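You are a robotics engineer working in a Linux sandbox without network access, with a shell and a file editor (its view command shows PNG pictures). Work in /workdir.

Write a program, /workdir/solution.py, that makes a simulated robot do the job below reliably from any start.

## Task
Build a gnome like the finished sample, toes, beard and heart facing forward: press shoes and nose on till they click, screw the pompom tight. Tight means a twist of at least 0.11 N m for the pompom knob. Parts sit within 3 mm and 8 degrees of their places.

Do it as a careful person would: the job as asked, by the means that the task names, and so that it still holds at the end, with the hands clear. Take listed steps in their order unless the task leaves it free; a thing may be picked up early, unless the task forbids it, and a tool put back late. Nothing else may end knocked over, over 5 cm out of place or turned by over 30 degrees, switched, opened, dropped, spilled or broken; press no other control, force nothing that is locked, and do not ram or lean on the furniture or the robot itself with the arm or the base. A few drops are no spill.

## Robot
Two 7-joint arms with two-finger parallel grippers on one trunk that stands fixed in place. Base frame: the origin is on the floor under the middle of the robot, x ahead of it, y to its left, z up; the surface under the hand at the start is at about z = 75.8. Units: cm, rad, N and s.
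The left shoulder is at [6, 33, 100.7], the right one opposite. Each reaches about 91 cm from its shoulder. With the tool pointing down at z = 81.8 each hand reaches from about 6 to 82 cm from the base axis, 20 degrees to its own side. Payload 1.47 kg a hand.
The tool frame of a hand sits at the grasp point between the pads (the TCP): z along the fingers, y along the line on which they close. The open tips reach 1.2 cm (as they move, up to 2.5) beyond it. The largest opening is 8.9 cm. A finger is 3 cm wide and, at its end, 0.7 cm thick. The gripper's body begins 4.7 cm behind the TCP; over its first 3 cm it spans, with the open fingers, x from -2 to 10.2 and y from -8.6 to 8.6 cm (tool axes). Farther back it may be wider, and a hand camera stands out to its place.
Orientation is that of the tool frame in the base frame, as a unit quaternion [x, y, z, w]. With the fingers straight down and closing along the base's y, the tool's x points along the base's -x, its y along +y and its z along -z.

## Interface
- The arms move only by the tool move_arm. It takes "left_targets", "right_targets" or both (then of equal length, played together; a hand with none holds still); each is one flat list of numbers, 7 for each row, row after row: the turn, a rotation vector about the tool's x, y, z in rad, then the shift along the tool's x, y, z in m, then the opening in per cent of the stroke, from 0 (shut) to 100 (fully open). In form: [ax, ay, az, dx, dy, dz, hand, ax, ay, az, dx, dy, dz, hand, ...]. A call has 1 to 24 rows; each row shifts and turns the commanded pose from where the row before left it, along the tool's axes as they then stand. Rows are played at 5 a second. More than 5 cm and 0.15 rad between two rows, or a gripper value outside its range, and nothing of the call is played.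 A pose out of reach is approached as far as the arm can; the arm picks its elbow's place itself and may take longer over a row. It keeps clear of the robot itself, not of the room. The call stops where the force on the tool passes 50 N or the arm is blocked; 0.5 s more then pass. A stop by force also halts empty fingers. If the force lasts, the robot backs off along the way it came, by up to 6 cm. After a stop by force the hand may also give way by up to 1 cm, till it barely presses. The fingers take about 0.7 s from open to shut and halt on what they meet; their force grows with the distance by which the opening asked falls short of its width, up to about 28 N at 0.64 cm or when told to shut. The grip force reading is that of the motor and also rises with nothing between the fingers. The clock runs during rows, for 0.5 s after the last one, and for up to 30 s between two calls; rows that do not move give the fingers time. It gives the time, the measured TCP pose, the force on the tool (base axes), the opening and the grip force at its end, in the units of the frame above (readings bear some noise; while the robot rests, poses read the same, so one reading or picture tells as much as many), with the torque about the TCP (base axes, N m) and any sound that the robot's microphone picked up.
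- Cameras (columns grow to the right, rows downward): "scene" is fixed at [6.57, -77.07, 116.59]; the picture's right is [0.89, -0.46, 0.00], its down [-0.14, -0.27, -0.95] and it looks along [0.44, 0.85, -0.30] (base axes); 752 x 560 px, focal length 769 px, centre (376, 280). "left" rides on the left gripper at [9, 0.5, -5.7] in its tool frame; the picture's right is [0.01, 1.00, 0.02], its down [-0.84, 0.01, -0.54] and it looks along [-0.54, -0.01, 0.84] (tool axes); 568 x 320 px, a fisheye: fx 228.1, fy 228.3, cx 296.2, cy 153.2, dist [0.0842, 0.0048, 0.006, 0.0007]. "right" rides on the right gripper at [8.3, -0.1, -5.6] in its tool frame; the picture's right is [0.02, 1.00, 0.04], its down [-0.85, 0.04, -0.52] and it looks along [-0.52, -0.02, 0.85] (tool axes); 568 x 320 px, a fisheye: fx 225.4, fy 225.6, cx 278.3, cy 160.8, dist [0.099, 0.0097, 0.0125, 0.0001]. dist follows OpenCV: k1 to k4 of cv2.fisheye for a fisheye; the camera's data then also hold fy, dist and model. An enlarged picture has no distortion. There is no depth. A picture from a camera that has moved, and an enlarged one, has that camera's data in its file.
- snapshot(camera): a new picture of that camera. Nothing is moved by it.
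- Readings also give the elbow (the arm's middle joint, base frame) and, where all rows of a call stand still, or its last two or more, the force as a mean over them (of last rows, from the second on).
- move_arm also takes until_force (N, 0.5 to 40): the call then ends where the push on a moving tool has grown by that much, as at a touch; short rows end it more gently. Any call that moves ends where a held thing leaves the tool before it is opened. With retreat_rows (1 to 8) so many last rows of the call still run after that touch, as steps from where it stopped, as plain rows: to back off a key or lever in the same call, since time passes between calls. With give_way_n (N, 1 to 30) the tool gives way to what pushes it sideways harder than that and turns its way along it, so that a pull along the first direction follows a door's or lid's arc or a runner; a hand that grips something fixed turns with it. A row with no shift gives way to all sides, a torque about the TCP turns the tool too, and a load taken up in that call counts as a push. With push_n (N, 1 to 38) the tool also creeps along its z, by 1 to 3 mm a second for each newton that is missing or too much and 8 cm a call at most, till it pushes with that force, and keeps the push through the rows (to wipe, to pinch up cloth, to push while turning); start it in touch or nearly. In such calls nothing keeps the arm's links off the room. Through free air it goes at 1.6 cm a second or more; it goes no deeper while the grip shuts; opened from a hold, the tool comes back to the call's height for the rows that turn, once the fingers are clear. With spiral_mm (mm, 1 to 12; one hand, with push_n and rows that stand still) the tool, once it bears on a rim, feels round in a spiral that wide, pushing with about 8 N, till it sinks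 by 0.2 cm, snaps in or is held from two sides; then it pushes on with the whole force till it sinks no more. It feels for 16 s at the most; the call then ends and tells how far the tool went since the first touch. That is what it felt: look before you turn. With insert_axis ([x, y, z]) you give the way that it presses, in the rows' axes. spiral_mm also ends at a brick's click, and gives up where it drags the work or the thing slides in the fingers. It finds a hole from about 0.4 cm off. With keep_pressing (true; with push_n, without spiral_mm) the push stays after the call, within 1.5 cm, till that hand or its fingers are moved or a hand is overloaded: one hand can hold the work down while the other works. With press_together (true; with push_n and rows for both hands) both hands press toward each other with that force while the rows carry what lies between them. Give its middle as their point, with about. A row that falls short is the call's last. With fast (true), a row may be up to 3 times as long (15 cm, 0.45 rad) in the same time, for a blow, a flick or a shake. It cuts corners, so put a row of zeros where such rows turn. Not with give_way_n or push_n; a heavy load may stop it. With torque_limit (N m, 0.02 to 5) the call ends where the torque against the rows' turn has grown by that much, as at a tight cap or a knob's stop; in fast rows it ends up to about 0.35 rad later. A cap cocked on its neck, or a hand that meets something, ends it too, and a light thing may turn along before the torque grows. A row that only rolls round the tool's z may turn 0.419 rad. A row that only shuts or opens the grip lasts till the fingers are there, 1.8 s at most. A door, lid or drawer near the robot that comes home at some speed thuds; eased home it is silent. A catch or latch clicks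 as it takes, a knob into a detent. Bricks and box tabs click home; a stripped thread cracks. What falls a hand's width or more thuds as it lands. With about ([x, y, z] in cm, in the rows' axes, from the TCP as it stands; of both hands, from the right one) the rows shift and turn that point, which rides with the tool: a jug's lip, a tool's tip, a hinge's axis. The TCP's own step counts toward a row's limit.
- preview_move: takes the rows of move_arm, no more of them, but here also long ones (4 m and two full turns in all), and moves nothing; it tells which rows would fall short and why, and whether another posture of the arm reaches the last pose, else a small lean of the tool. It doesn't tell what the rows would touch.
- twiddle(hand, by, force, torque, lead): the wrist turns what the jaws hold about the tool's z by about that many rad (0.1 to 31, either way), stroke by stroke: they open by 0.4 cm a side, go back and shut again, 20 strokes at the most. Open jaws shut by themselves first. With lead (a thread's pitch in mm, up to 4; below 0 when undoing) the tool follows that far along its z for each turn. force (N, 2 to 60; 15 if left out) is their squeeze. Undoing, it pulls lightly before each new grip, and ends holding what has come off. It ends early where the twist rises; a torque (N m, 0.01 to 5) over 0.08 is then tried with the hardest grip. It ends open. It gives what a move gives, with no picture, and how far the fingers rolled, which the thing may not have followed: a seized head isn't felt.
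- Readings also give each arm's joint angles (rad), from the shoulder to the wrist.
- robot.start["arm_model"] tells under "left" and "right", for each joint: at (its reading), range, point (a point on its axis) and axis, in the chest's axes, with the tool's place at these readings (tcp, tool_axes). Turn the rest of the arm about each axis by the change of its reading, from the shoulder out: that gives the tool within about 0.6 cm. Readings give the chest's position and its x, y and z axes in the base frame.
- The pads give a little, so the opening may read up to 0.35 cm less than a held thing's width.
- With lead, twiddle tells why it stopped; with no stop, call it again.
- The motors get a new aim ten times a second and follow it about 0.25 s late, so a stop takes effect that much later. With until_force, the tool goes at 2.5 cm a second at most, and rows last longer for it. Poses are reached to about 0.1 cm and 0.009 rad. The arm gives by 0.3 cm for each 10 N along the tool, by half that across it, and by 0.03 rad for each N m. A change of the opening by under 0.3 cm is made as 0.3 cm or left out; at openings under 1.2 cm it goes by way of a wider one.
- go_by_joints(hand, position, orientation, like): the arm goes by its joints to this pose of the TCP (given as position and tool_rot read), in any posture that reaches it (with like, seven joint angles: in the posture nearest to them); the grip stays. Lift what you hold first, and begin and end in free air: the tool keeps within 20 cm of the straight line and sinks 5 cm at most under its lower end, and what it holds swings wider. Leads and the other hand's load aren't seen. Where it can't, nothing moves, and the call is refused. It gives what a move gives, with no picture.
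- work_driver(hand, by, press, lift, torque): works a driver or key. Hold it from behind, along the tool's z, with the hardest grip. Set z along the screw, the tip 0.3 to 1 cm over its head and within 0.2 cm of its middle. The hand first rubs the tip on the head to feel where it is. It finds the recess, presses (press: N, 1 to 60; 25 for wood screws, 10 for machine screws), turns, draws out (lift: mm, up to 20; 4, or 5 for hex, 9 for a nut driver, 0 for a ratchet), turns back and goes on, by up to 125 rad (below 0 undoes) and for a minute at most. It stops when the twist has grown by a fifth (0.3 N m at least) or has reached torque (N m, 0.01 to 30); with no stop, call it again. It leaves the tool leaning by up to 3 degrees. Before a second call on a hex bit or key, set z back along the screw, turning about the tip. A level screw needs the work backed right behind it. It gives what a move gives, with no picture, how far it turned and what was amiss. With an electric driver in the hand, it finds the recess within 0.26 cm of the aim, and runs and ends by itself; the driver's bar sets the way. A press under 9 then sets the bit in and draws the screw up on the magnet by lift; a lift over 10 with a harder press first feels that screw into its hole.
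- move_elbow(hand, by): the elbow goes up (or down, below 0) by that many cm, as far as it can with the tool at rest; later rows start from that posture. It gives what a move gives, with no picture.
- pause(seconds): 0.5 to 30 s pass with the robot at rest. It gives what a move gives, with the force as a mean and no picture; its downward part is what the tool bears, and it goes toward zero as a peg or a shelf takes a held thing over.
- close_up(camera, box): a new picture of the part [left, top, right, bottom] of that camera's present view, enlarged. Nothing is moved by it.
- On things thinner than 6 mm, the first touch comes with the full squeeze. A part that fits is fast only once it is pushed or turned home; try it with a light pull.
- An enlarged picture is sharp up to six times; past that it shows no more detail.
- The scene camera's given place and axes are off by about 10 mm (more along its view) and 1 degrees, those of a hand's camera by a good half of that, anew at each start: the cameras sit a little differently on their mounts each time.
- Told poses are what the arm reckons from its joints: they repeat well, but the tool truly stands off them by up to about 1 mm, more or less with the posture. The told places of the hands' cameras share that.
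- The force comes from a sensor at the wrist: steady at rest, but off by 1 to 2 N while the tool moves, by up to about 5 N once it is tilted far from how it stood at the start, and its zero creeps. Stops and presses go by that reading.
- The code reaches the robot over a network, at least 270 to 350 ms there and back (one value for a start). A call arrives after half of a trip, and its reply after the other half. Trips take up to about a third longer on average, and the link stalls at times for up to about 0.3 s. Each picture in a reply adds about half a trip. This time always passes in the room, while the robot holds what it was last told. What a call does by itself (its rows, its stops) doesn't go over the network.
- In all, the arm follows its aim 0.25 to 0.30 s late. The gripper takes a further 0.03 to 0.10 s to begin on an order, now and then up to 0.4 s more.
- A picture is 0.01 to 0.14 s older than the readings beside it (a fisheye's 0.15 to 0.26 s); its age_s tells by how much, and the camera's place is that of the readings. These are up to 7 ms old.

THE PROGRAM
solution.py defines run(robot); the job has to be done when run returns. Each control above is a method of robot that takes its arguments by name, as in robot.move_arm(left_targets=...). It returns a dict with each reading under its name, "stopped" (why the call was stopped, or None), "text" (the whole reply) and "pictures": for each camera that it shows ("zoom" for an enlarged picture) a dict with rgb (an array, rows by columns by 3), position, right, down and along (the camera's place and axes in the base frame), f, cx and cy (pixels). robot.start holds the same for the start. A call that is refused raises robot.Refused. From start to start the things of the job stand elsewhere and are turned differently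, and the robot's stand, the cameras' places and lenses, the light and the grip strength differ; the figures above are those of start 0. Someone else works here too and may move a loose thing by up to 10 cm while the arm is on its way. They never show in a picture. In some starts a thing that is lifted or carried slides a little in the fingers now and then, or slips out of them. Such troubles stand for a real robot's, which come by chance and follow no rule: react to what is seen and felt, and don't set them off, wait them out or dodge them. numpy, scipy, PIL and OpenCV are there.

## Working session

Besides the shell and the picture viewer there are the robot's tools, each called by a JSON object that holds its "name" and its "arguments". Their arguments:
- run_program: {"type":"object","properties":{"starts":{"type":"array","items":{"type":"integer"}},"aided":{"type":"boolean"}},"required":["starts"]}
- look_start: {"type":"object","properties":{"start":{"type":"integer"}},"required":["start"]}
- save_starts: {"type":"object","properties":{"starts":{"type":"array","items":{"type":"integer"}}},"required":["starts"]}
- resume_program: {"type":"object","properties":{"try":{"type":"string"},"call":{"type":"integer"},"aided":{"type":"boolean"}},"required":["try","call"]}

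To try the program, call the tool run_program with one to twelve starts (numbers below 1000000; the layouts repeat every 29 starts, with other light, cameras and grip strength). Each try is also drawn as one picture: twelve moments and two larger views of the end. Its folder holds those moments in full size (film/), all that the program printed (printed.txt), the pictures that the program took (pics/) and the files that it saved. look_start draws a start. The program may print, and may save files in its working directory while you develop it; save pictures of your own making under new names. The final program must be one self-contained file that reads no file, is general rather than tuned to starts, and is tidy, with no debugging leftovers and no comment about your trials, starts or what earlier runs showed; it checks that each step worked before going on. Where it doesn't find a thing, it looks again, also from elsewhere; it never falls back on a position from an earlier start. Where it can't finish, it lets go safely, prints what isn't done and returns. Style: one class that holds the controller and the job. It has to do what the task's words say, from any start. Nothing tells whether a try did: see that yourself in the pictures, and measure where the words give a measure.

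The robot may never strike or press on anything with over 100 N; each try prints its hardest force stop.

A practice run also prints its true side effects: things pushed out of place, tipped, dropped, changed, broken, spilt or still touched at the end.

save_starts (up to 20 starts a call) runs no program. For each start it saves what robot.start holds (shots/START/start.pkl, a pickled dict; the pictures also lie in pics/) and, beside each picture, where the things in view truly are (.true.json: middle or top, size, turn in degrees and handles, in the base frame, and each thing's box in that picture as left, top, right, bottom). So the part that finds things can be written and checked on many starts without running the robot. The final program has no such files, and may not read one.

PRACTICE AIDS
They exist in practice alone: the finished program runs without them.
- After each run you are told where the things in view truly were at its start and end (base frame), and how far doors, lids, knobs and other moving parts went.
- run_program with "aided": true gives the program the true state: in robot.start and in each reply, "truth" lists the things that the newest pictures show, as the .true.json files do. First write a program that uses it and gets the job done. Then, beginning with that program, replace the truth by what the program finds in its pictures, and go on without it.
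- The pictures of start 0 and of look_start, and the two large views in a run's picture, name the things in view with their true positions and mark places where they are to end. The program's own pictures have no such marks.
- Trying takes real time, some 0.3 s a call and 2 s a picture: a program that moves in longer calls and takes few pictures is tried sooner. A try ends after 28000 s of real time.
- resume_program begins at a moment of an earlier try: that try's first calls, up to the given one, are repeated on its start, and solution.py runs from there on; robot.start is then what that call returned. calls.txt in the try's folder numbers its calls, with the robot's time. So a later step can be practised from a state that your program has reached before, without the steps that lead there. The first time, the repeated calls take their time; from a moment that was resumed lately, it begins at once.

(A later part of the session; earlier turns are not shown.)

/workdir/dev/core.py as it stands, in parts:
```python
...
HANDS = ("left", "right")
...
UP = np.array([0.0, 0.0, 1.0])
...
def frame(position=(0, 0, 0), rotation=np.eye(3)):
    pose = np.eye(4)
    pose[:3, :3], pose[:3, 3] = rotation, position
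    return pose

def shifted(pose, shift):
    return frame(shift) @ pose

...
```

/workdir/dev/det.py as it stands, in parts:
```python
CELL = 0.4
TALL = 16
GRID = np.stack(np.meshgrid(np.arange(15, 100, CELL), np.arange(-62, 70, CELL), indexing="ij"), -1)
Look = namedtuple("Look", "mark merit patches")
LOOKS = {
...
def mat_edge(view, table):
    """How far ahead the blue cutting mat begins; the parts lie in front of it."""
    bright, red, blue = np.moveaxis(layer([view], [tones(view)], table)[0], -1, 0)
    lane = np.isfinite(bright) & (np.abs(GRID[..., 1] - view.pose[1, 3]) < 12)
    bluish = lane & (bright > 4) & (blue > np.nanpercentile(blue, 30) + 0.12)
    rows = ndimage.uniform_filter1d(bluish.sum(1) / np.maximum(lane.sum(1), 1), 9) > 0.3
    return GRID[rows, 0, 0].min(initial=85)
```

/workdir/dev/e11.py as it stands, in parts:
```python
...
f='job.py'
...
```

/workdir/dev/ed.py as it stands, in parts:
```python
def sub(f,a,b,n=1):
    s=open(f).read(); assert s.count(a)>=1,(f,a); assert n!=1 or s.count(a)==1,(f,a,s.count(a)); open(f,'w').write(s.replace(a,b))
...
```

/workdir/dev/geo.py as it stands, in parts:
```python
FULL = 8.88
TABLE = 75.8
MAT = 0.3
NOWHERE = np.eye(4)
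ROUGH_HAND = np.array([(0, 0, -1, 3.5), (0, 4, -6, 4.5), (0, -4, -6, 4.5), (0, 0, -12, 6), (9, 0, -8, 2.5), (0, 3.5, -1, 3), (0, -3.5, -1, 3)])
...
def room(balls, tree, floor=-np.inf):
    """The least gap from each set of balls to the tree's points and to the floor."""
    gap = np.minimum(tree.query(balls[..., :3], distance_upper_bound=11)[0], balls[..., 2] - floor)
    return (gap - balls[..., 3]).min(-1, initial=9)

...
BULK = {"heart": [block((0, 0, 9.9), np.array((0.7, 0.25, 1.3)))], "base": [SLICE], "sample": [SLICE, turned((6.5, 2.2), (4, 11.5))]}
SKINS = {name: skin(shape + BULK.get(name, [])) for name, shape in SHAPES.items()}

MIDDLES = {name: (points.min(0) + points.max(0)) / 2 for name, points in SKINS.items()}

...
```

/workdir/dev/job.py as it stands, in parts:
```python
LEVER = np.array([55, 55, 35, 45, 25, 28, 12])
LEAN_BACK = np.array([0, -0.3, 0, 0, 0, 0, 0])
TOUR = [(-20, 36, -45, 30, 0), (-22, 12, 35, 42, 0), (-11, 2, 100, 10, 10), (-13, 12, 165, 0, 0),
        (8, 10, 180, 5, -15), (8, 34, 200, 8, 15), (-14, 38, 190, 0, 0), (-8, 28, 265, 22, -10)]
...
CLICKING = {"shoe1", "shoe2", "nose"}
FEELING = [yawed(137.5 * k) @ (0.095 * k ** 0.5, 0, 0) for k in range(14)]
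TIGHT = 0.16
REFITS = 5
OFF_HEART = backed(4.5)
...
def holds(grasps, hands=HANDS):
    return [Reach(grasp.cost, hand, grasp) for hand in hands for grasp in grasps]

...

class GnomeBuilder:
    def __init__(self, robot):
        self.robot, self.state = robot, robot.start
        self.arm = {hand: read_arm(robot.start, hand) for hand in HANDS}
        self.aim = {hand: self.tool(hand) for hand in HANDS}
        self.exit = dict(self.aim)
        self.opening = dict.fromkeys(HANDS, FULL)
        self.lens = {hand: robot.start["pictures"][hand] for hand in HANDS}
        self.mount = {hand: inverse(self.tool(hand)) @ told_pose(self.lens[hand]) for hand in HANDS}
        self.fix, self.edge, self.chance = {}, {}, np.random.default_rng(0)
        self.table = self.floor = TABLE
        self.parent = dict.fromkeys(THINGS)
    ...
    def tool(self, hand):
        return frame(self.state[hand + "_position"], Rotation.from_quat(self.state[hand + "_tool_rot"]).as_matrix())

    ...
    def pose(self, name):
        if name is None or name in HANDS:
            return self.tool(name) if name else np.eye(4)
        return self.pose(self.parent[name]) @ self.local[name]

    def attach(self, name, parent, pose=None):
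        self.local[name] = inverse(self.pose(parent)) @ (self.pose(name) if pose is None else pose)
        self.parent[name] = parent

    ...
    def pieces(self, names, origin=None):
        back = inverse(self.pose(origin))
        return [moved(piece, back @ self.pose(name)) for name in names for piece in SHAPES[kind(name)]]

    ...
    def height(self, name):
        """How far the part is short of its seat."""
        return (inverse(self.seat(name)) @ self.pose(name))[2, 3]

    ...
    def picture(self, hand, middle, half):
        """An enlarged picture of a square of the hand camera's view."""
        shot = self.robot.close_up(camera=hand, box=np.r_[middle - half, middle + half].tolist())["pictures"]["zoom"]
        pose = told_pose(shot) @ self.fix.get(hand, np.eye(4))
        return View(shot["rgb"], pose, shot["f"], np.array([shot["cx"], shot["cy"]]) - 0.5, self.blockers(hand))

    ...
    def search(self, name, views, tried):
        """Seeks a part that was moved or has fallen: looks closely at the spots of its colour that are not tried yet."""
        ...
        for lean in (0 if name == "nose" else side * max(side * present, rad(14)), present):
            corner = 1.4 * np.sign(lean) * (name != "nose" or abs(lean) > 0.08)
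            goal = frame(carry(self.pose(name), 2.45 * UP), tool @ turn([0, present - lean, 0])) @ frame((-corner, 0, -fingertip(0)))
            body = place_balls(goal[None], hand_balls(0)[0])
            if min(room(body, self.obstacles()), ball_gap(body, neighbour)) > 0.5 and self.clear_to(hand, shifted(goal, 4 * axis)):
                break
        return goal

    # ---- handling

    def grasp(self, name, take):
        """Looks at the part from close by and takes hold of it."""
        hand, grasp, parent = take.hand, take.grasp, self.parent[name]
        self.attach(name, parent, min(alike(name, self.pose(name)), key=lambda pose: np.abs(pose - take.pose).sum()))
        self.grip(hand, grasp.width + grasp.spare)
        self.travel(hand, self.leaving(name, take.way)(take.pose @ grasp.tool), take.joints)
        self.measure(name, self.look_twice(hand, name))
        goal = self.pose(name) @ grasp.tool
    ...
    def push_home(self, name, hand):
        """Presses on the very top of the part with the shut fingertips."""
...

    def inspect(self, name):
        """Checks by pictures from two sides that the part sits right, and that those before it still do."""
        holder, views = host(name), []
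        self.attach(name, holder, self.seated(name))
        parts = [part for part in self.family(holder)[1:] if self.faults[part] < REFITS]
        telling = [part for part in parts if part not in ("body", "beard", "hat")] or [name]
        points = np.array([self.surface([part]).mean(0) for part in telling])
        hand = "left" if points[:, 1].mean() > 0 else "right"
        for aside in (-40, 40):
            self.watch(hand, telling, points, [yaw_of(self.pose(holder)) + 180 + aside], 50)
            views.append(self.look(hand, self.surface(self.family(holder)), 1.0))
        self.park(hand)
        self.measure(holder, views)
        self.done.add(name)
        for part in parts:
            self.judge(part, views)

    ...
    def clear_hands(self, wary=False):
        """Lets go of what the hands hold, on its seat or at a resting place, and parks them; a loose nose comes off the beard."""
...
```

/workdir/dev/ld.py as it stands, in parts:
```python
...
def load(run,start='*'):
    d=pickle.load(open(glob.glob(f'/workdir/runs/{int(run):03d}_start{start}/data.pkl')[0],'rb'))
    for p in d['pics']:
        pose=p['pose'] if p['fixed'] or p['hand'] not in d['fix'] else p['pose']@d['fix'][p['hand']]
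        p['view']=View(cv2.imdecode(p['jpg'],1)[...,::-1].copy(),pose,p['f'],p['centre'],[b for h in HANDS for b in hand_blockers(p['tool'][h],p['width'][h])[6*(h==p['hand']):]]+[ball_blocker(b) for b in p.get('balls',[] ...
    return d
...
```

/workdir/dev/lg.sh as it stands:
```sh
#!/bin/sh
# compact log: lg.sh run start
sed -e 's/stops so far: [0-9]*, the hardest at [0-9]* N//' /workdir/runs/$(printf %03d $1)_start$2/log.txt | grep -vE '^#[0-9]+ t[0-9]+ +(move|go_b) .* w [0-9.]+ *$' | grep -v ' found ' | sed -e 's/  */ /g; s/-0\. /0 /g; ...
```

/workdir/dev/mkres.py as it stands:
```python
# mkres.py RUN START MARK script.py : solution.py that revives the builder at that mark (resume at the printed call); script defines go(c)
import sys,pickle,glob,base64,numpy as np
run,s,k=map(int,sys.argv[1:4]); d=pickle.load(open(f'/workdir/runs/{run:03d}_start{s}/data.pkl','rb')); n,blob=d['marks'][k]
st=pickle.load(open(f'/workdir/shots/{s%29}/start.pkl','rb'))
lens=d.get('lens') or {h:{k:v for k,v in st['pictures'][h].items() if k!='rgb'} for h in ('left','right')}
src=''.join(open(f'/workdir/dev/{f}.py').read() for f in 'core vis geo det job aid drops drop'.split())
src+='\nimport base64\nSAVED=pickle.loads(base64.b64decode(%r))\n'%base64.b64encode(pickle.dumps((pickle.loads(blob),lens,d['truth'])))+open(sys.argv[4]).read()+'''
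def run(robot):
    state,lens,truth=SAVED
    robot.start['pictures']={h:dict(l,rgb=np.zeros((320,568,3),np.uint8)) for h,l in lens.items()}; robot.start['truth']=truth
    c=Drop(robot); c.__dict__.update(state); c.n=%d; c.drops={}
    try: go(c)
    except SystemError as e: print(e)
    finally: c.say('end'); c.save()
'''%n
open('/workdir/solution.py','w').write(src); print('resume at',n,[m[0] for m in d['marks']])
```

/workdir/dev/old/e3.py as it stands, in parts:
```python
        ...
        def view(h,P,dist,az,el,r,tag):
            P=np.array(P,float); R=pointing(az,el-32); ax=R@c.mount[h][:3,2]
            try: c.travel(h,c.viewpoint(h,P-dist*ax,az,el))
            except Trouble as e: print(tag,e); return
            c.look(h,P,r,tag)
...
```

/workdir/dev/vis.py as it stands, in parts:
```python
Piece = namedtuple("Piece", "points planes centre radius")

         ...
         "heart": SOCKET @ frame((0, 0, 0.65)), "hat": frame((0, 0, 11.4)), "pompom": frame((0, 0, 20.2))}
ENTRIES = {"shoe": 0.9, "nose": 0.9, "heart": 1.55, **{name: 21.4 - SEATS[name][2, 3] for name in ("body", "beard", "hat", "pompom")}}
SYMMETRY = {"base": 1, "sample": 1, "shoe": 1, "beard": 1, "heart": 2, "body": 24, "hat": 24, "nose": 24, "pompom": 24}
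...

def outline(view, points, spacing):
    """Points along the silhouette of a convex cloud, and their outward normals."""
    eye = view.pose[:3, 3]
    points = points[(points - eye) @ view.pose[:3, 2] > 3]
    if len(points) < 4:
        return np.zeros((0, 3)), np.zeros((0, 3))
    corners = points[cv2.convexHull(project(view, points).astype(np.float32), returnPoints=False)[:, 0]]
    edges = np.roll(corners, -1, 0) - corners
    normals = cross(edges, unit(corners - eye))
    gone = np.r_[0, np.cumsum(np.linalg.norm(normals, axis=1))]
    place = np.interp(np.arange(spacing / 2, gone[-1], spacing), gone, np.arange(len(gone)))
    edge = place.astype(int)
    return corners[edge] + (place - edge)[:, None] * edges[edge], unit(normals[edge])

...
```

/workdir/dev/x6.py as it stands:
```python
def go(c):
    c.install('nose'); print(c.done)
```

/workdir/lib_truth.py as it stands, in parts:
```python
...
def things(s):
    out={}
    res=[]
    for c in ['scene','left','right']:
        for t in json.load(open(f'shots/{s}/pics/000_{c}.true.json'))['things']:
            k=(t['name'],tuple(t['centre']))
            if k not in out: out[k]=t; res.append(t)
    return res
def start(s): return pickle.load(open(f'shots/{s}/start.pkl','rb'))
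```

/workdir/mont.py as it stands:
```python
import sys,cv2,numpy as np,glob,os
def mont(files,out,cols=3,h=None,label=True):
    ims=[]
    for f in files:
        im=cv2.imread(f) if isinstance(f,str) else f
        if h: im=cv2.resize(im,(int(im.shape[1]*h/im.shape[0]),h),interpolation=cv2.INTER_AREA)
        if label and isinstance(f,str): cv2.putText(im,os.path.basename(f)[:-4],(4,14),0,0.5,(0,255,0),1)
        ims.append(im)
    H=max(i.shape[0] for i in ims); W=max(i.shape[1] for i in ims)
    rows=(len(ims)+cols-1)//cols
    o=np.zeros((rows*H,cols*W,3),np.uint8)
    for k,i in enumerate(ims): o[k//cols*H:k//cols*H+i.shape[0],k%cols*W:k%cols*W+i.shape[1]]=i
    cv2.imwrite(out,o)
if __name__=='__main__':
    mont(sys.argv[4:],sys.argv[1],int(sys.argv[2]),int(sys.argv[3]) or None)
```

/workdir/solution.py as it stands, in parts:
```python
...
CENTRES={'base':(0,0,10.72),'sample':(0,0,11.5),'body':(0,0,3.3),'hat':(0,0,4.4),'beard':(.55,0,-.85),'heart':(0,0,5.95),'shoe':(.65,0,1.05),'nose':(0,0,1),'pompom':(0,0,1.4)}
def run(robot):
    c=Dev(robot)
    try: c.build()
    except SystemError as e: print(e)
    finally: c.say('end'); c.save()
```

```bash
cd /workdir/dev && cat > t_mk.py <<'EOF'
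exec(open('ld.py').read())
d=load(39,418); f=d['fits'][49]
open('x6.py','w').write('''def go(c):
    c.aim={h:c.tool(h) for h in HANDS}; c.exit=dict(c.aim); c.exit['right']=shifted(c.aim['right'],5*UP); c.opening={'left':0,'right':0}
    c.attach('beard','right',np.array(%r)); c.attach('nose','beard',np.array(%r)); c.swell['beard']=0.; c.taken['beard']=c.pose('stand')
    k=c.clicks
    for _ in range(3):
        if c.clicks==k: c.push_home('nose','left')
    print(c.clicks-k); c.clear_hands(); c.inspect('nose')
'''%(f['poses']['beard'].tolist(),f['poses']['nose'].tolist()))
EOF
python t_mk.py; python mkres.py 39 418 3 x6.py
```

```text
resume at 315 [101, 181, 250, 315, 527]
```

{"name": "resume_program", "arguments": {"try": "039_start418", "call": 416, "aided": true}}

```text
start 418: the program ran to its end; ended at 835 s after 85 calls; force stops 0; side effects: none; picture: runs/042_start418/film.png
truly, at the start (base frame, cm): log slice base middle [56.0, -4.2, 86.2], turned 98.0 degrees; gnome body middle [54.3, -33.4, 78.8], turned 150.0 degrees; gnome beard middle [52.1, 18.4, 81.4], turned -64.0 degrees; gnome hat middle [64.7, -39.0, 79.9], turned -8.0 degrees; heart pick middle [43.7, 14.8, 76.1], turned -5.0 degrees; gnome shoe middle [40.9, 0.7, 76.6], turned 13.0 degrees; gnome shoe middle [58.7, -18.3, 76.6], turned -95.0 degrees; gnome nose middle [37.8, 11.0, 76.5], turned -102.0 degrees; pompom knob middle [52.8, -15.7, 76.9], turned -30.0 degrees; finished sample gnome middle [47.3, 32.5, 87.0], turned -74.0 degrees; drying stand middle [53.3, 16.2, 79.6], turned -64.0 degrees; sample sign middle [37.1, 27.8, 77.5], turned -58.0 degrees; pliers middle [63.4, 21.9, 76.6], turned 103.0 degrees; hot glue stick middle [71.2, 11.6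, 76.3], turned 111.0 degrees; round pin dish middle [71.6, 30.1, 76.6], turned 149.0 degrees; small wooden heart middle [68.6, -4.3, 76.4], turned 49.0 degrees
truly, at the end (base frame, cm): log slice base middle [56.0, -4.2, 86.2], turned 99.0 degrees; gnome body middle [55.9, -4.4, 81.0], turned -141.0 degrees; gnome beard middle [52.0, 18.6, 81.4], turned -64.0 degrees; gnome hat middle [64.7, -39.0, 79.9], turned -8.0 degrees; heart pick middle [43.7, 14.8, 76.1], turned -5.0 degrees; gnome shoe middle [60.8, -1.5, 78.8], turned 98.0 degrees; gnome shoe middle [61.4, -5.5, 78.8], turned 98.0 degrees; gnome nose middle [48.9, 17.1, 83.8], turned 116.0 degrees; pompom knob middle [52.8, -15.7, 76.9], turned -30.0 degrees; finished sample gnome middle [47.3, 32.5, 87.0], turned -74.0 degrees; heat tool switch middle [46.6, 59.3, 81.0], slid to -0.0 (shut 0.0, open 1.3); sample sign middle [37.1, 27.8, 77.5], turned -58.0 degrees; craft heat tool middle [45.1, 56.7, 78.2], turned -120.0 degrees
truly, parts that move: heat tool switch slides from 0 (shut) to 13 (open) mm: -0 at the start, -0 to -0 on the way, -0 at the end
1
```

```bash
cd /workdir/dev && ./lg.sh 42 418 | cut -c1-190 | head -24
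```

```text
#316 t706 fit0 beard right [52.64 -27.61 78.37] 83.8 d [0.56 -0.12 -0.07] [0.1 -15.2 -0.8] sup 0.90 len 21 err [0.1 0.2 0.1] -6
#321 t712 fit1 nose beard [52.57 -28.79 81.6] -89.0 d [0.28 -0.1 -0.09] [0 0 0.] sup 1.00 len 14 err [0 0.1 0]
#339 t736 move l [52.66 -29.54 85.98] F [-2.1, 6.3, 27.4] tw 0.03 w 0.0 heard: snap
#339 t736 feed 0.29:0 0.46:2 0.47:5 0.51:8 0.54:10 0.56:12 0.61:14 0.66:16 0.70:19 0.74:21 0.79:25 0.79:26 0.96:28
#341 t739 -- push lean 15
#345 t748 -- set down beard
#350 t758 fit2 beard right [51.37 18.15 90.77] -154.6 d [-0.2 -0.03 0.1] [-0.3 -1. -0.2] sup 0.81 len 20 err [0.4 0.2 -0.3] -1
#358 t771 feed 0.22:0 0.44:-0 0.54:2 0.55:6 h -0.69
#364 t779 feed 0.21:-0 0.44:-0 0.54:2 0.55:6 h -0.68
#369 t785 feed 0.16:-0 0.38:0 0.48:2 0.49:6 h -0.67
#379 t797 feed 0.19:-0 0.40:-0 0.61:-0 0.92:-0 1.17:-0 1.40:-0 1.59:-0 1.84:-0 1.88:3 h -2.02
#385 t807 inspect
#400 t835 fit3 beard None [52.4 18.9 82.27] -154.0 d [0.27 -0.08 -0.02] [0 -0.3 0] sup 0.79 len 93 err [-0.1 0.1 0] 0
#400 t835 fit4 nose beard [49.66 17.56 83.77] 108.8 d [0.1 0 -0.04] [0 0 -0.] sup 0.99 len 14 err [-0.1 0 0]
#400 t835 end
```

```bash
cd /workdir/dev && cat core.py
```

```text
"""Builds the gnome: finds the parts with the hand cameras, fits them one by one and checks each."""
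from collections import Counter, namedtuple
from contextlib import suppress
from functools import lru_cache
from itertools import chain, product

import cv2
import numpy as np
from scipy import ndimage
from scipy.sparse import coo_matrix
from scipy.sparse.csgraph import connected_components
from scipy.spatial import ConvexHull, cKDTree
from scipy.spatial.transform import Rotation

HANDS = ("left", "right")
OTHER = {"left": "right", "right": "left"}
UP = np.array([0.0, 0.0, 1.0])
rad = np.radians

def unit(v):
    v = np.asarray(v, float)
    return v / np.maximum(np.linalg.norm(v, axis=-1, keepdims=True), 1e-12)

def turn(vector):
    return Rotation.from_rotvec(vector).as_matrix()

def turn_of(matrix):
    return Rotation.from_matrix(matrix).as_rotvec()

def frame(position=(0, 0, 0), rotation=np.eye(3)):
    pose = np.eye(4)
    pose[:3, :3], pose[:3, 3] = rotation, position
    return pose

def shifted(pose, shift):
    return frame(shift) @ pose

def carry(pose, points):
    return np.asarray(points, float) @ pose[:3, :3].T + pose[:3, 3]

inverse = np.linalg.inv

def yawed(degrees):
    return turn([0, 0, rad(degrees)])

def yaw_of(pose):
    return np.degrees(np.arctan2(pose[1, 0], pose[0, 0]))

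def pointing(heading, tilt=0.0, roll=0.0):
    return yawed(heading) @ turn([rad(roll), 0, 0]) @ turn([0, -rad(tilt), 0]) @ np.diag([-1.0, 1.0, -1.0])

def cross(a, b):
    return a[..., [1, 2, 0]] * b[..., [2, 0, 1]] - a[..., [2, 0, 1]] * b[..., [1, 2, 0]]

Arm = namedtuple("Arm", "at low high points axes tool side")

def read_arm(start, hand):
    model, chest = start["arm_model"][hand], np.array(start["chest position"])
    limits = np.array(model["range"])
    axes = Rotation.from_matrix(np.array(model["tool_axes"]).T).as_matrix()
    return Arm(np.array(model["at"]), limits[:, 0], limits[:, 1], model["point"] + chest, unit(model["axis"]),
               frame(model["tcp"] + chest, axes), 1 if hand == "left" else -1)

def forward(arm, joints):
    joints = np.atleast_2d(joints)
    count = len(joints)
    rotation, shift = np.tile(np.eye(3), (count, 1, 1)), np.zeros((count, 3))
    points, axes = np.empty((count, 7, 3)), np.empty((count, 7, 3))
    for j in range(7):
        points[:, j], axes[:, j] = rotation @ arm.points[j] + shift, rotation @ arm.axes[j]
        skew, angle = np.cross(np.eye(3), arm.axes[j]), (joints[:, j] - arm.at[j])[:, None, None]
        rotation = rotation @ (np.eye(3) + np.sin(angle) * skew + (1 - np.cos(angle)) * (skew @ skew))
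        shift = points[:, j] - rotation @ arm.points[j]
    tool = np.tile(np.eye(4), (count, 1, 1))
    tool[:, :3, :3], tool[:, :3, 3] = rotation @ arm.tool[:3, :3], rotation @ arm.tool[:3, 3] + shift
    return tool, points, axes

def solve_joints(arm, goals, joints, steps=30, relax=0.0):
    joints = np.array(joints, float)
    for step in range(steps + 1):
        tool, points, axes = forward(arm, joints)
        error = np.hstack([(goals[:, :3, 3] - tool[:, :3, 3]) / 30,
                           turn_of(goals[:, :3, :3] @ tool[:, :3, :3].transpose(0, 2, 1))])
        miss = np.linalg.norm(error, axis=1)
        if step == steps:
            return joints, miss < 0.002
        jacobian = np.concatenate([cross(axes, tool[:, None, :3, 3] - points) / 30, axes], 2).transpose(0, 2, 1)
        drift = np.zeros_like(joints)
        if step < steps - 6:
            drift = relax * (np.maximum(arm.low + 0.5 - joints, 0) - np.maximum(joints - arm.high + 0.5, 0))
            drift[:, 2] -= 0.5 * relax * joints[:, 2]
            drift[:, 4] -= 0.1 * relax * joints[:, 4]
        gram = jacobian @ jacobian.transpose(0, 2, 1) + (0.0005 + 0.05 * miss)[:, None, None] * np.eye(6)
        wanted = error[..., None] - jacobian @ drift[..., None]
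        change = drift + (jacobian.transpose(0, 2, 1) @ np.linalg.solve(gram, wanted))[..., 0]
        change /= np.maximum(np.abs(change).max(1, keepdims=True) / 0.5, 1)
        joints = np.clip(joints + change, arm.low + 0.02, arm.high - 0.02)

def comfort(arm, joints):
    """How far a posture is from joint limits and from the stretched arm, in rad."""
    return np.minimum(np.minimum(joints - arm.low, arm.high - joints).min(-1), joints[..., 3] - 0.4)

def posture_for(arm, goals):
    """Elbow-up joint angles for each tool pose, and whether they reach it."""
    wrist = goals[:, :3, 3] - 24.7 * goals[:, :3, 2] - arm.points[0]
    joints = np.tile([0.0, 0.0, 0.0, 1.7, 0.0, 1.2, 0.0], (len(goals), 1))
    joints[:, 0] = -arm.side * np.arctan2(wrist[:, 1], wrist[:, 0])
    twist = forward(arm, joints)[0][:, :3, :3].transpose(0, 2, 1) @ goals[:, :3, :3]
    joints[:, 6] = -arm.side * np.arctan2(twist[:, 1, 0] - twist[:, 0, 1], twist[:, 0, 0] + twist[:, 1, 1])
    endless = arm._replace(low=np.r_[arm.low[:6], -99], high=np.r_[arm.high[:6], 99])
    joints = solve_joints(endless, goals, joints, 14, 0.5)[0]
    joints[:, 6] = (joints[:, 6] + np.pi) % (2 * np.pi) - np.pi
    return solve_joints(arm, goals, joints, 22, 0.6)

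def fingertip(opening):
    """How far the fingertips reach beyond the TCP at this opening."""
    return np.sqrt(5.5 ** 2 - (opening / 2 - 0.894) ** 2) - 3.0

def hand_boxes(opening):
    """The hand as rounded boxes in the tool frame: centre, half sizes, radius."""
    tip, y = fingertip(opening), opening / 2
    boxes = [(0, 0, -7, 1.4, 4.4, 1.5, 0.8), (0, 0, -10.5, 1.9, 4.2, 1.5, 1), (0, 0, -14, 1.7, 3, 1.5, 2),
             (-4.4, 0, -10, 1.25, 1.4, 2, 0), (9.2, 0, -8.2, 0.2, 0.4, 0.2, 1.6), (6, 0, -10.7, 2, 0.3, 1, 0.5)]
    for side in (-1, 1):
        boxes += [(0, side * (y + 0.33), tip - 1.9, 1.5, 0.33, 1.9, 0), (0, side * (y + 0.9), tip - 2.9, 0.85, 0.4, 2, 0),
                  (0, side * (y + 1), tip - 5.2, 0.7, 0.2, 0.6, 0.7), (0, side * (4.2 + 0.62 * y), -5.4 - 0.4 * y, 0.1, 0.8, 0.8, 0.8)]
    return np.array(boxes)

def arm_balls(tool, points, axes, side):
    """The arm's links as balls (x, y, z, radius), the wrist's first."""
    flange = [tool[:, :3, 3] - back * tool[:, :3, 2] for back in (17.5, 21, 24.7, 27)]
    centres = flange + [(flange[2] + points[:, 5]) / 2] + [points[:, 5] + side * k * axes[:, 4] for k in range(0, 31, 5)]
    centres += [points[:, 3], (points[:, 3] + points[:, 1]) / 2, points[:, 1], points[:, 1] - 11 * UP, points[:, 1] - 22 * UP]
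    radii = [4.6, 4.3, 4.3, 4.3, 5.5] + [6] * 7 + [8] * 5
    return np.concatenate([np.stack(centres, 1), np.tile(radii, (len(tool), 1))[..., None]], 2)

def ball_gap(first, second):
    """The least gap between each set of balls in `first` and the balls in `second`."""
    gap = np.linalg.norm(first[:, :, None, :3] - second[..., None, :, :3], axis=-1)
    return (gap - first[:, :, None, 3] - second[..., None, :, 3]).min((1, 2), initial=99)

View = namedtuple("View", "rgb pose f centre covers", defaults=[()])

def project(view, points):
    local = (np.asarray(points, float) - view.pose[:3, 3]) @ view.pose[:3, :3]
    return local[..., :2] / np.maximum(local[..., 2:], 1e-3) * view.f + view.centre

def rays(view, pixels):
    flat = (np.asarray(pixels, float) - view.centre) / view.f
    return unit(np.concatenate([flat, np.ones(flat.shape[:-1] + (1,))], -1) @ view.pose[:3, :3].T)

def told_pose(picture):
    axes = np.array([picture["right"], picture["down"], picture["along"]]).T
    return frame(picture["position"], Rotation.from_matrix(axes).as_matrix())

def nudge(values):
    return frame(values[3:6], turn(values[:3]))

def meet(origins, directions, track, count):
    """The point nearest to each bundle of rays."""
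    across = np.eye(3) - directions[:, :, None] * directions[:, None, :]
    lhs, rhs = np.tile(1e-9 * np.eye(3), (count, 1, 1)), np.zeros((count, 3, 1))
    np.add.at(lhs, track, across)
    np.add.at(rhs, track, across @ origins[..., None])
    return np.linalg.solve(lhs, rhs)[..., 0]

def feature_tracks(views, table):
    sift = cv2.SIFT_create(1200, contrastThreshold=0.02, enable_precise_upscale=True)
    found = []
    for view in views:
        keys, codes = sift.detectAndCompute(cv2.cvtColor(view.rgb, cv2.COLOR_RGB2GRAY), None)
        found.append((np.array([k.pt for k in keys]).reshape(-1, 2), codes))
    first = np.cumsum([0] + [len(pixels) for pixels, _ in found])
    owner = np.repeat(np.arange(len(views)), np.diff(first))
    pixels = np.vstack([pixels for pixels, _ in found])
    sight = np.vstack([rays(view, pixels) for view, (pixels, _) in zip(views, found)])
    origin = np.array([view.pose[:3, 3] for view in views])[owner]
    reach = (table - origin[:, 2]) / np.minimum(sight[:, 2], -1e-3)
    ground = origin + reach[:, None] * sight
    links = []
    for i in range(len(views)):
        for j in range(i):
            if min(len(found[i][0]), len(found[j][0])) < 2:
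                continue
            pairs = cv2.BFMatcher().knnMatch(found[i][1], found[j][1], k=2)
            links += [(first[i] + a.queryIdx, first[j] + a.trainIdx) for a, b in pairs if a.distance < 0.75 * b.distance]
    links = np.array(links).reshape(-1, 2)
    links = links[(np.linalg.norm(ground[links[:, 0]] - ground[links[:, 1]], axis=1) < 4) & (reach[links].max(1) < 90)]
    graph = coo_matrix((np.ones(len(links)), links.T), shape=(len(owner),) * 2)
    label = connected_components(graph, directed=False)[1]
    size = np.bincount(label)
    distinct = np.bincount(np.unique(label * len(views) + owner) // len(views))
    keep = ((size >= 2) & (size == distinct))[label]
    return owner[keep], pixels[keep], np.unique(label[keep], return_inverse=True)[1]

def calibrate(views, table):
    owner, pixels, track = feature_tracks(views, table)
    count = track.max() + 1
    focal, centre = np.array([v.f for v in views])[owner], np.array([v.centre for v in views])[owner]
    local = unit(np.c_[(pixels - centre) / focal[:, None], np.ones(len(owner))])
    spread = np.r_[[0.01] * 3, 0.4, 0.4, 1.0, np.tile([0.0007] * 3 + [0.04] * 3, len(views))]
    def misses(x):
        change = (x * spread).reshape(-1, 6)
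        poses = np.array([v.pose @ nudge(change[0]) @ nudge(c) for v, c in zip(views, change[1:])])[owner]
        sight = (poses[:, :3, :3] @ local[..., None])[..., 0]
        points = meet(poses[:, :3, 3], sight, track, count)
        return (unit(points[track] - poses[:, :3, 3]) - sight) * focal[:, None], points
    x = np.zeros(len(spread))
    for scale in (8, 4, 2, 1, 0.6, 0.5, 0.5):
        miss = misses(x)[0]
        worst = np.zeros(count)
        np.maximum.at(worst, track, np.linalg.norm(miss, axis=1))
        weight = (1 / (1 + (worst / scale) ** 2) / max(scale, 0.5))[track, None]
        slope = np.array([((misses(x + 1e-3 * e)[0] - miss) * weight).ravel() / 1e-3 for e in np.eye(len(x))])
        x -= np.linalg.solve(slope @ slope.T + np.eye(len(x)), slope @ (miss * weight).ravel() + x)
    return nudge(x[:6] * spread[:6]), misses(x)[1][worst < 1]
```

```bash
cd /workdir/dev && for n in 120 130 140; do cat core.py vis.py geo.py det.py job.py | awk -v n=$n 'length>n' | wc -l; done; cat > t_unused.py <<'EOF'
import ast,re,collections
src=''.join(open(f+'.py').read() for f in 'core vis geo det job'.split()); t=ast.parse(src)
names=[n.name for n in ast.walk(t) if isinstance(n,(ast.FunctionDef,ast.ClassDef))]+[x.id for n in t.body if isinstance(n,ast.Assign) for x in n.targets if isinstance(x,ast.Name)]+[a.asname or a.name for n in t.body if isinstance(n,(ast.Import,ast.ImportFrom)) for a in n.names]
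use=collections.Counter([n.id for n in ast.walk(t) if isinstance(n,ast.Name) and isinstance(n.ctx,ast.Load)]+[n.attr for n in ast.walk(t) if isinstance(n,ast.Attribute) and isinstance(n.ctx,ast.Load)])
print('unused',[n for n in names if not use[n]])
print('nodoc',[n.name for n in ast.walk(t) if isinstance(n,(ast.FunctionDef,ast.ClassDef)) and not ast.get_docstring(n)])
for f in ast.walk(t):
    if isinstance(f,ast.FunctionDef):
        st={n.id for n in ast.walk(f) if isinstance(n,ast.Name) and isinstance(n.ctx,ast.Store)}|{a.arg for a in f.args.args}
        ld={n.id for n in ast.walk(f) if isinstance(n,ast.Name) and isinstance(n.ctx,ast.Load)}
        if st-ld-{'_','self'}: print(f.name,st-ld-{'_','self'})
import builtins
allst={n.id for n in ast.walk(t) if isinstance(n,ast.Name) and isinstance(n.ctx,ast.Store)}|{n.arg for n in ast.walk(t) if isinstance(n,ast.arg)}|set(names)|set(dir(builtins))|{n.name for n in ast.walk(t) if isinstance(n,ast.ExceptHandler)}
print('undefined',{n.id for n in ast.walk(t) if isinstance(n,ast.Name)}-allst)
EOF
python t_unused.py; cat ed.py
```

```text
107
55
18
unused ['GnomeBuilder', '__init__', 'build']
nodoc ['unit', 'turn', 'turn_of', 'frame', 'shifted', 'carry', 'yawed', 'yaw_of', 'pointing', 'cross', 'read_arm', 'forward', 'solve_joints', 'project', 'rays', 'told_pose', 'nudge', 'feature_tracks', 'calibrate', 'convex', 'moved', 'turned', 'disc', 'bead', 'block', 'strand', 'lobe', 'inside', 'sample', 'ball_blocker', 'place_balls', 'thinned', 'kind', 'penalty', 'paint', 'likeliest', 'cheapest', 'holds', 'host', 'GnomeBuilder', 'misses', 'placed', '__init__', 'tool', 'joints', 'width', 'force', 'twist', 'pose', 'attach', 'missing', 'load', 'others', 'pieces', 'solids', 'surface', 'obstacles', 'seat', 'fallen', 'on_stand', 'call', 'check_grips',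 'grip', 'park', 'spin', 'build', 'clear']
mat_edge {'red'}
undefined set()
def sub(f,a,b,n=1):
    s=open(f).read(); assert s.count(a)>=1,(f,a); assert n!=1 or s.count(a)==1,(f,a,s.count(a)); open(f,'w').write(s.replace(a,b))
def between(f,a,b,new):
    s=open(f).read(); i=s.index(a); j=s.index(b,i) if b else len(s); open(f,'w').write(s[:i]+new+s[j:])
```

```bash
cd /workdir/dev && mkdir -p old/pre_tidy && cp core.py vis.py geo.py det.py job.py old/pre_tidy/ && awk 'length>120 {print FILENAME":"FNR":"$0}' core.py vis.py geo.py det.py job.py | sed -E 's/\.py//; s/: +/: /' | grep '"""' 
```

```text
det:61: """How much of the outline lies on edges where the pose is best shifted over the table within that reach; and that pose."""
det:104: """Points in the low things that lie about besides the known pieces: what most views show warmer or brighter than the bench."""
job:202: """Steps toward the goal, giving way sideways, till the push or the depth is reached or a click is heard; gives the push."""
job:381: """Has the free hand watch the held part from the side; a small offset is its camera's, the rest is a slide of the part."""
job:399: """Fits the thing to the views near where it is thought to be; if it is not there, farther off and near the guesses."""
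job:414: """Places the thing anew by the views and tells how well they show it; one that they hardly show stays as it is."""
job:439: """Finds how the part sits in the fingers: a fresh grip centres and turns it, later it may slide between the pads."""
job:469: """A wide picture from high up, looking `slant` degrees from straight down; from nearer by if x is out of reach."""
job:506: """Looks from all round for the part near that point, where it may lie on any side; tells whether it is there."""
job:520: """Seeks a part that was moved or has fallen: looks closely at the spots of its colour that are not tried yet."""
job:602: """Goes on from each reach, in the same grasp, to the best of the part's poses; `way` leads from there to free air."""
job:629: """The ways to take up the part, with the fingers hardly open where there is no room; one on its seat is taken there."""
job:686: """How to set the part down as nearly upright as one of the grasps allows, if need be from just above the table."""
job:751: """How one hand holds the beard with its back on the table and the other brings the nose; None for both if they cannot."""
job:761: """The shut hand's pose just over the part: if there is room, flat on the nose, and with a corner on a shoe so as not to turn it."""
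job:1033: """Turns a fallen part toward its feet, or takes the beard back to its stand, and looks how it has come to lie."""
job:1082: """Lets go of what the hands hold, on its seat or at a resting place, and parks them; a loose nose comes off the beard."""
```

```bash
cd /workdir/dev && cat > e16.py <<'EOF'
from ed import *
import re
def redoc(f,start,new):
    s=open(f).read(); i=s.index('"""'+start); j=s.index('"""',i+3); open(f,'w').write(s[:i+3]+new+s[j:])
def doc(f,**docs):
    s=open(f).read()
    for name,text in docs.items():
        m=re.search(r'^( *)def %s\(.*\):\n'%name,s,re.M); s=s[:m.end()]+m.group(1)+'    """'+text+'"""\n'+s[m.end():]
    open(f,'w').write(s)
redoc('det.py','How much of the outline','How well the outline lies on edges at the best level shift of the pose within reach; and that pose.')
redoc('det.py','Points in the low things','Points in the unknown low things on the table: what most views show warmer or brighter than the bench.')
f='job.py'
redoc(f,'Steps toward the goal','Steps toward the goal, giving way sideways, up to that push or depth or a click; gives the push.')
redoc(f,'Has the free hand watch',"Has the free hand watch the held part; a small offset is its camera's, the rest a slide of the part.")
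redoc(f,'Fits the thing to the views','Fits the thing to the views where it is thought to be; failing that, farther off and at the guesses.')
redoc(f,'Places the thing anew','Places the thing anew by the views, unless it is hidden, and tells how well they show it.')
redoc(f,'Finds how the part sits','Finds how the part sits in the fingers: a fresh grip centres and turns it, later it may slide.')
redoc(f,'A wide picture from high','A wide picture from high up, `slant` degrees from straight down, as near to that place as is easy.')
redoc(f,'Looks from all round','Looks from all round for the part, lying on any side near that point; tells whether it is there.')
redoc(f,'Seeks a part that was moved','Seeks a part that was moved or has fallen: looks closely at the untried spots of its colour.')
redoc(f,'Goes on from each reach',"Goes on from each reach, in its grasp, to the best of the part's poses; `way` leads on to free air.")
redoc(f,'The ways to take up the part','The ways to take up the part; the fingers hardly open on its seat and where there is no room.')
redoc(f,'How to set the part down as nearly','How to set the part down as upright as a grasp allows, if need be from just above the table.')
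redoc(f,'How one hand holds','How one hand holds the beard on its back and the other brings the nose; None for both if they cannot.')
redoc(f,"The shut hand's pose","The shut hand's pose just over the part: flat on the nose, with a corner on a shoe so as not to turn it.")
redoc(f,'Turns a fallen part','Turns a fallen part toward its feet, or takes the beard to its stand, and looks how it has come to lie.')
redoc(f,'Lets go of what the hands hold','Parks the hands after leaving what they hold on its seat or, like a loose nose, at a resting place.')
redoc('core.py','Builds the gnome','''Builds the gnome: finds the parts with the hand cameras, fits them one by one and checks each.

Lengths are in cm and poses are 4 x 4 matrices in the base frame. A part's own frame has its origin under it,
x toward its front and z up.
''')
doc('core.py',frame='The pose with that position and rotation.',carry='The points, given in that pose, in its parent frame.',
    pointing="The tool's rotation with its -x toward the heading and its fingers tilted that way from straight down.",
    read_arm="The arm's kinematic model in the base frame.",forward="The tool's pose and the joints' points and axes in each posture.",
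    solve_joints='Joint angles near the given ones for each tool pose, and whether they reach it.',
    project="The points' pixels in the view.",rays='The directions in which the view sees these pixels.',
    told_pose="The camera's pose as the robot tells it.",nudge='A small motion, given as a turn and a shift.',
    feature_tracks='Features that several views show: the view, the pixel and the feature of each sighting.',
    calibrate="The correction of the camera's pose on the hand that makes the views agree, and the features' places.")
doc('vis.py',convex='The convex piece round the points.',bead='A ball with a flat underside, its middle at that height.',
    strand='One strand of the beard, that far from its front.',lobe='One half of the heart.',
    inside='Whether the pixels lie in the picture.',sample="The image's colours at the pixels.",ball_blocker='A ball of the arm as a piece that may hide something.')
doc('geo.py',place_balls='The balls, given in the tool frame, at each tool pose.',thinned='One of the points from each cell of that size.',
    kind='The name without the number that tells the shoes apart.',penalty='A cost that grows as the margin shrinks below enough, and is infinite without any.')
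doc('det.py',paint='Paints over where the view shows the pieces.',likeliest='The poses, each shifted to suit the views, the best first.')
doc(f,holds='Each grasp by each hand, as reaches to go on from.',host='What the part is fitted to.',
    twist='The torque against a clockwise turn of the tool.',pose='The pose of a thing or a hand; None stands for the base frame.',
    attach='Notes that the thing rides on that thing or hand, or lies free.',load='What the hand holds.',
    solids='The things as convex pieces, with the bulk that their outlines leave out.',surface='Points all over the things.',
    obstacles='A search tree of all that is on the table but these things.',call='Calls a control, counts the clicks and tells why it stopped, if it did.',
    check_grips='Notices a part that has slipped out.',spin='Turns the tool about its own axis.',park='Takes the hand high and to its own side.',
    build='Fits the parts in turn; after any trouble it clears the hands and looks the table over anew.')
sub(f,'class GnomeBuilder:\n','class GnomeBuilder:\n    """Keeps track of the things, moves the arms and builds the gnome."""\n\n')
sub('det.py','    bright, red, blue = np.moveaxis(','    bright, _, blue = np.moveaxis(')
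sub('core.py','\ninverse = np.linalg.inv\n','')
sub('core.py','rad = np.radians\n','rad = np.radians\ninverse = np.linalg.inv\n\n# ---- poses\n')
sub('core.py','Arm = namedtuple','# ---- the arms\n\nArm = namedtuple')
sub('core.py','View = namedtuple','# ---- the cameras\n\nView = namedtuple')
sub('vis.py','Piece = namedtuple',"# ---- the parts' shapes and seats\n\nPiece = namedtuple")
sub('vis.py','def outline(','# ---- fitting outlines to pictures\n\ndef outline(')
sub('geo.py','FULL = 8.88\nTABLE = 75.8\nMAT = 0.3\n',"# ---- room and grasps\n\nFULL = 8.88  # the widest opening\nTABLE = 75.8  # a first guess, till the cameras have measured it\nMAT = 0.3  # the cutting mat's thickness\n")
sub('det.py','CELL = 0.4\nTALL = 16\n','# ---- finding things on the table\n\nCELL = 0.4\nTALL = 16  # how high unknown things may stand\n')
sub(f,'LEVER = np.array([55, 55, 35, 45, 25, 28, 12])\n','# ---- the job\n\nLEVER = np.array([55, 55, 35, 45, 25, 28, 12])  # how far a rad of each joint moves the hand\n')
sub(f,'TOUR = [',"# x from the mat's edge, y, heading, slant and roll of the views over one half of the table\nTOUR = [")
sub(f,'for k in range(14)]\n','for k in range(14)]  # a spiral of small offsets\n')
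sub(f,'TIGHT = 0.16\n','TIGHT = 0.16  # N m, with a margin over the 0.11 asked for\n')
sub(f,'    # ---- handling\n','    # ---- handling\n')
sub(f,'    def inspect(self, name):','    # ---- checking and recovering\n\n    def inspect(self, name):')
sub('geo.py','SHAPES.items()}\n\nMIDDLES','SHAPES.items()}\nMIDDLES')
sub('vis.py','ENTRIES = ','# how far above its seat each part first meets its peg, hole or rod\nENTRIES = ')
sub('det.py','Look = namedtuple','# a patch: its radius, the radii of the ring round it, and how much brighter, redder and bluer than that ring it is\nLook = namedtuple')
open('run.py','w').write('\ndef run(robot):\n    GnomeBuilder(robot).build()\n')
EOF
python e16.py && cat > final.py <<'EOF'
# builds the tidy solution.py: joins the parts, wraps long lines, sets blank lines
import ast,re,io,tokenize
W=120
src='\n'.join(open(f'/workdir/dev/{f}.py').read() for f in 'core vis geo det job run'.split())
def spaced(src):
    lines=src.split('\n'); body=ast.parse(src).body; out=[]; last=0; prev=None
    for n in body:
        gap=lines[last:n.lineno-1]; com=[l for l in gap if l.strip()]
        big=lambda x:isinstance(x,(ast.FunctionDef,ast.ClassDef))
        head=com and com[0].startswith('# ----')
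        out+=['']*(0 if prev is None else 2 if big(n) or big(prev) or head else min(len(gap)-len(com),1))
        for l in com: out+=[l,''] if l.startswith('# ----') else [l]
        out+=lines[n.lineno-1:n.end_lineno]; last=n.end_lineno; prev=n
    return '\n'.join(out)+'\n'
def wrap_once(src,skip):
    lines=src.split('\n'); row=next((k+1 for k,l in enumerate(lines) if len(l)>W and l not in skip),None)
    if not row: return None
    line=lines[row-1]; stack=[]; cands=[]; prev=None; infor=[]
    for t in tokenize.generate_tokens(io.StringIO(src).readline):
        if t.start[0]>row: break
        if t.start[0]==row and stack and prev.start[0]==row and not infor:
            rank={'for':0,'if':0.1,'else':0.6,'or':0.5,'and':0.6}.get(t.string) if t.type==tokenize.NAME else None
            if prev.string==',': rank=0.2
            elif t.string in '+-|&*@' and t.string and line[t.end[1]:t.end[1]+1]==' ': rank=0.8 if t.string in '+-|&' else 1.1
            col=t.start[1]; rest=stack[-1]+len(line)-col
            if rank is not None and col-1<=W and col>stack[-1]+3: cands.append((len(stack)+rank+0.9*(rest>W)-col/150,col,stack[-1]))
        if t.string=='for' and stack: infor.append(1)
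        if t.string=='in' and infor: infor.pop()
        if t.type==tokenize.OP and t.string in '([{': stack.append(t.end[1])
        if t.type==tokenize.OP and t.string in ')]}': stack.pop()
        prev=t
    if not cands: skip.add(line); return src
    _,col,ind=min(cands)
    if ind>66: skip.add(line); return src
    lines[row-1:row]=[line[:col].rstrip(),' '*ind+line[col:]]
    return '\n'.join(lines)
out=spaced(src); skip=set()
while (new:=wrap_once(out,skip)): out=new
assert ast.dump(ast.parse(out))==ast.dump(ast.parse(src))
open('/workdir/solution.py','w').write(out); print(len(out.split('\n')),'lines')
for l in out.split('\n'):
    if len(l)>W: print(len(l),l.strip())
EOF
python final.py
```

```text
2045 lines
123 return np.vstack([filled[k] for k in (0, 1, 2, 3, 4, 5, 9, 13)]), np.vstack([filled[k] for k in (6, 7, 8, 10, 11, 12)])
128 * (scatter + stray) / (wanted @ wanted))) ** (1 / len(patches))
132 (2, 1)) * (near[::-1] - near) + scale * self.chance.normal(LEAN_BACK, 0.2, (2, 7))
130 (posture,), (reached,) = posture_for(arm, goal[None]) if posture is None else solve_joints(arm, goal[None], [posture], 15)
130 others = self.solids(self.others(*names, *self.missing())) + [moved(piece, self.pose("heart")) for piece in BULK["heart"]]
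122 look, shape, views, found = LOOKS[kind(name)], self.pieces(self.family(name), name), self.covered(views, name), []
```

```bash
cd /workdir/dev && cat core.py vis.py geo.py det.py job.py > /tmp/raw.py && diff -B /tmp/raw.py ../solution.py | grep '^> .' | cut -c3- | sed -E 's/^ {20,}/    ~/; s/^ +//' | awk '{if(substr($0,1,1)=="~") print "..." substr(p,length(p)-38) "  " substr($0,1,60); p=$0}'
```

```text
...+ [points[:, 5] + side * k * axes[:, 4]  ~for k in range(0, 31, 5)]
...irst[j] + a.trainIdx) for a, b in pairs  ~if a.distance < 0.75 * b.distance]
....hypot(*np.subtract(b, a)) / 0.8))[:-1]  ~for a, b in zip(profile, profile[1:])] + [profile[-1]])
...angles), rings[:, :1] * np.sin(angles),  ~rings[:, 1:]), -1).reshape(-1, 3))
...egrees)) @ frame((out, 0, 0)), sides=8)  ~for out, z, size in rings])
...eye, (points + margin * normals)[keep],  ~[other for other in pieces if other is not piece] + list(vi
... (strength[:, 1:-1] > strength[:, 2:]),  ~((0, 0), (1, 1)))
...aximum(2 * top - before - after, 1e-6),  ~-0.5, 0.5)
... 4.5), (0, 0, -12, 6), (9, 0, -8, 2.5),  ~(0, 3.5, -1, 3), (0, -3.5, -1, 3)])
...tp(across)) / 5, (near + far) / 2, 0.5,  ~[heading]) if tool[2, 2] < -0.6 and width < 7]
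...ame((4.0, 0, 1.4), pointing(180, tilt))  ~@ frame((0.95 - tilt / 130, 0, 0.45 - fingertip(2.2))), 2.2
...* 2 / 20 + abs(tilt) / 40, 0.03 * tilt,  ~frame((0.6, 0, along), ALONG_X.T))
...(tilt) - 30) / 50, 1.2 * np.sign(tilt),  ~frame((5.4, 0, 0)))
...s), -9, 9999).astype(np.float32), None,  ~cv2.INTER_NEAREST, borderValue=[np.nan] * 3)
...ed ** power, -1, kernel / kernel.sum())  ~for power in range(3))
...np.abs(second / np.maximum(share, 0.01)  ~- means[-1] ** 2) @ [1, 3, 3] + (1 - share[..., 0]) ** 3
...h(np.maximum(match, 0)) / np.sqrt(1 + 6  ~* (scatter + stray) / (wanted @ wanted))) ** (1 / len(patch
...pose = likeliest(views[:4], shape,  ~[frame(point, yawed(yaw)) @ shifted(pose, -point) for yaw i
...ame) @ frame(rotation=yawed(yaw_of(off)  ~if period < 90 else period * round(yaw_of(off) / period)))
...load(hand) and (self.width(hand) < 0.25  ~or "(%s hand): the held thing left" % hand in str(self.stat
...t * k / count)] for k in range(count)],  ~goal, **options)
...tenate([place_balls(tools, ROUGH_HAND),  ~arm_balls(tools, points, axes, self.arm[hand].side)], 1)
...balls[:, 7:19]], 1), tree, self.floor),  ~self.body_gap(hand, balls))
...p.abs((b - a) * LEVER).sum() / margin))  ~for a, b in zip(way, way[1:])])
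...s = near + self.chance.uniform(0, 0.35,  ~(2, 1)) * (near[::-1] - near) + scale * self.chance.normal(
...][:, :3, 3].reshape(-1, 4, 3), axis=1),  ~axis=2)
... margin / np.linalg.norm(local, axis=1,  ~keepdims=True), np.array(lens["rgb"].shape[1::-1])
... self.clear_to(hand, stand) else middle  ~for stand in (middle @ frame((0, -3, 0)), middle @ frame((0
...penalty(self.body_gap(hand, balls) - 6,  ~5) + 4 * penalty(room(balls[:, :19], self.obstacles(), self
...self.surface(self.family(name)), 1.5)],  ~[0.04] * 3 + [0.2] * 3 + [0.01], pads)
...np.eye(4)) @ frame(rotation=yawed(yaw))  ~for yaw in range(0, 360, 6)]
... turning, 0.3, 0.3, 0.15, 0.01], about,  ~guesses=self.turned_round(name, views))
...d(self.pose("base"), 2 * aside), views,  ~[0.001] * 3 + [0.3, 0.3, 0.15, 0.01], mouth)
...elf.solids(THINGS), self.table, bench),  ~outskirts(np.vstack([bench, places]), self.table)])
...ols, fingers), tree, self.table - 0.8),  ~room(place_balls(tools, body), tree, self.table),
..._gap(hand, self.posed(hand, joints)[1])  ~for joints in np.linspace(self.joints(hand), upper[keep], 7
... 0.3, 2.5) + 2 * penalty(link + 0.3, 3)  ~+ penalty(own, 4)
...~+ penalty(own, 4)  ~+ 2 * penalty(easy[keep] - 0.05, 0.4) + 0.02 * np.abs(upper
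...5, 0.4) + 0.02 * np.abs(upper[keep, 6])  ~+ 0.15 * np.maximum(10 - passing, 0))
...f.obstacles(name).query(spots + UP)[0],  ~9) - 0.01 * np.linalg.norm(spots - self.pose(name)[:3, 3], 
...s(tools, balls) @ [0, 0, 1, -1]).min(1)  ~for balls in hand_balls(take.grasp.width))
...(2.5, 4.2, 7), range(90, 271, 45), (0,)  ~if SYMMETRY[kind(name)] > 2 else (0, 20, -20)):
...self.surface(["base"]))[0].min() - 0.5,  ~2) + (distance / 4) ** 3 / 2 + abs(yaw) / 40
...cond)[0] - 0.4, 2) + spin / 900, fetch,  ~nose))
...d, places @ frame((6, 0, 0)) @ pressed,  ~fetch.grasp.width, tree)
....posed(presser, second)[1][:, 7:]) - 3,  ~6)
...takes("beard", LAYING_GRASPS, [holder])  ~for lying in ON_BACK]
...rame(carry(self.pose(name), 2.45 * UP),  ~tool @ turn([0, present - lean, 0])) @ frame((-corner, 0, -
... @ self.seated(name)))) @ inverse(pose)  ~@ self.aim[hand])
...", self.pose("base")), backed(6), tree,  ~0))
...0, 0, angle / count, 0, 0, 0]] * count,  ~self.aim[hand] @ frame(rotation=turn([0, 0, angle])), **opt
...self.set_down(name,  ~self.plan_rest(name,
...~self.plan_rest(name,  ~takes or sorted(self.level_takes(name), key=lambda take: ta
...p.vstack(hand_balls(grasps[0].width))),  ~tree)
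..._down(name, self.plan_rest(name, takes)  ~if name == "beard" else self.plan_righting(name, takes + se
...meeting() if name == "nose" else (None,  ~cheapest(self.to_seat(name, self.takes(name, grasps))))
..._seat(name, self.takes(name, grasps))))  ~self.move(hand, shifted(self.aim[hand], (self.table - self.
...elf.surface([name])[:, 2].min()) * UP),  ~step=1, until_force=5)
```

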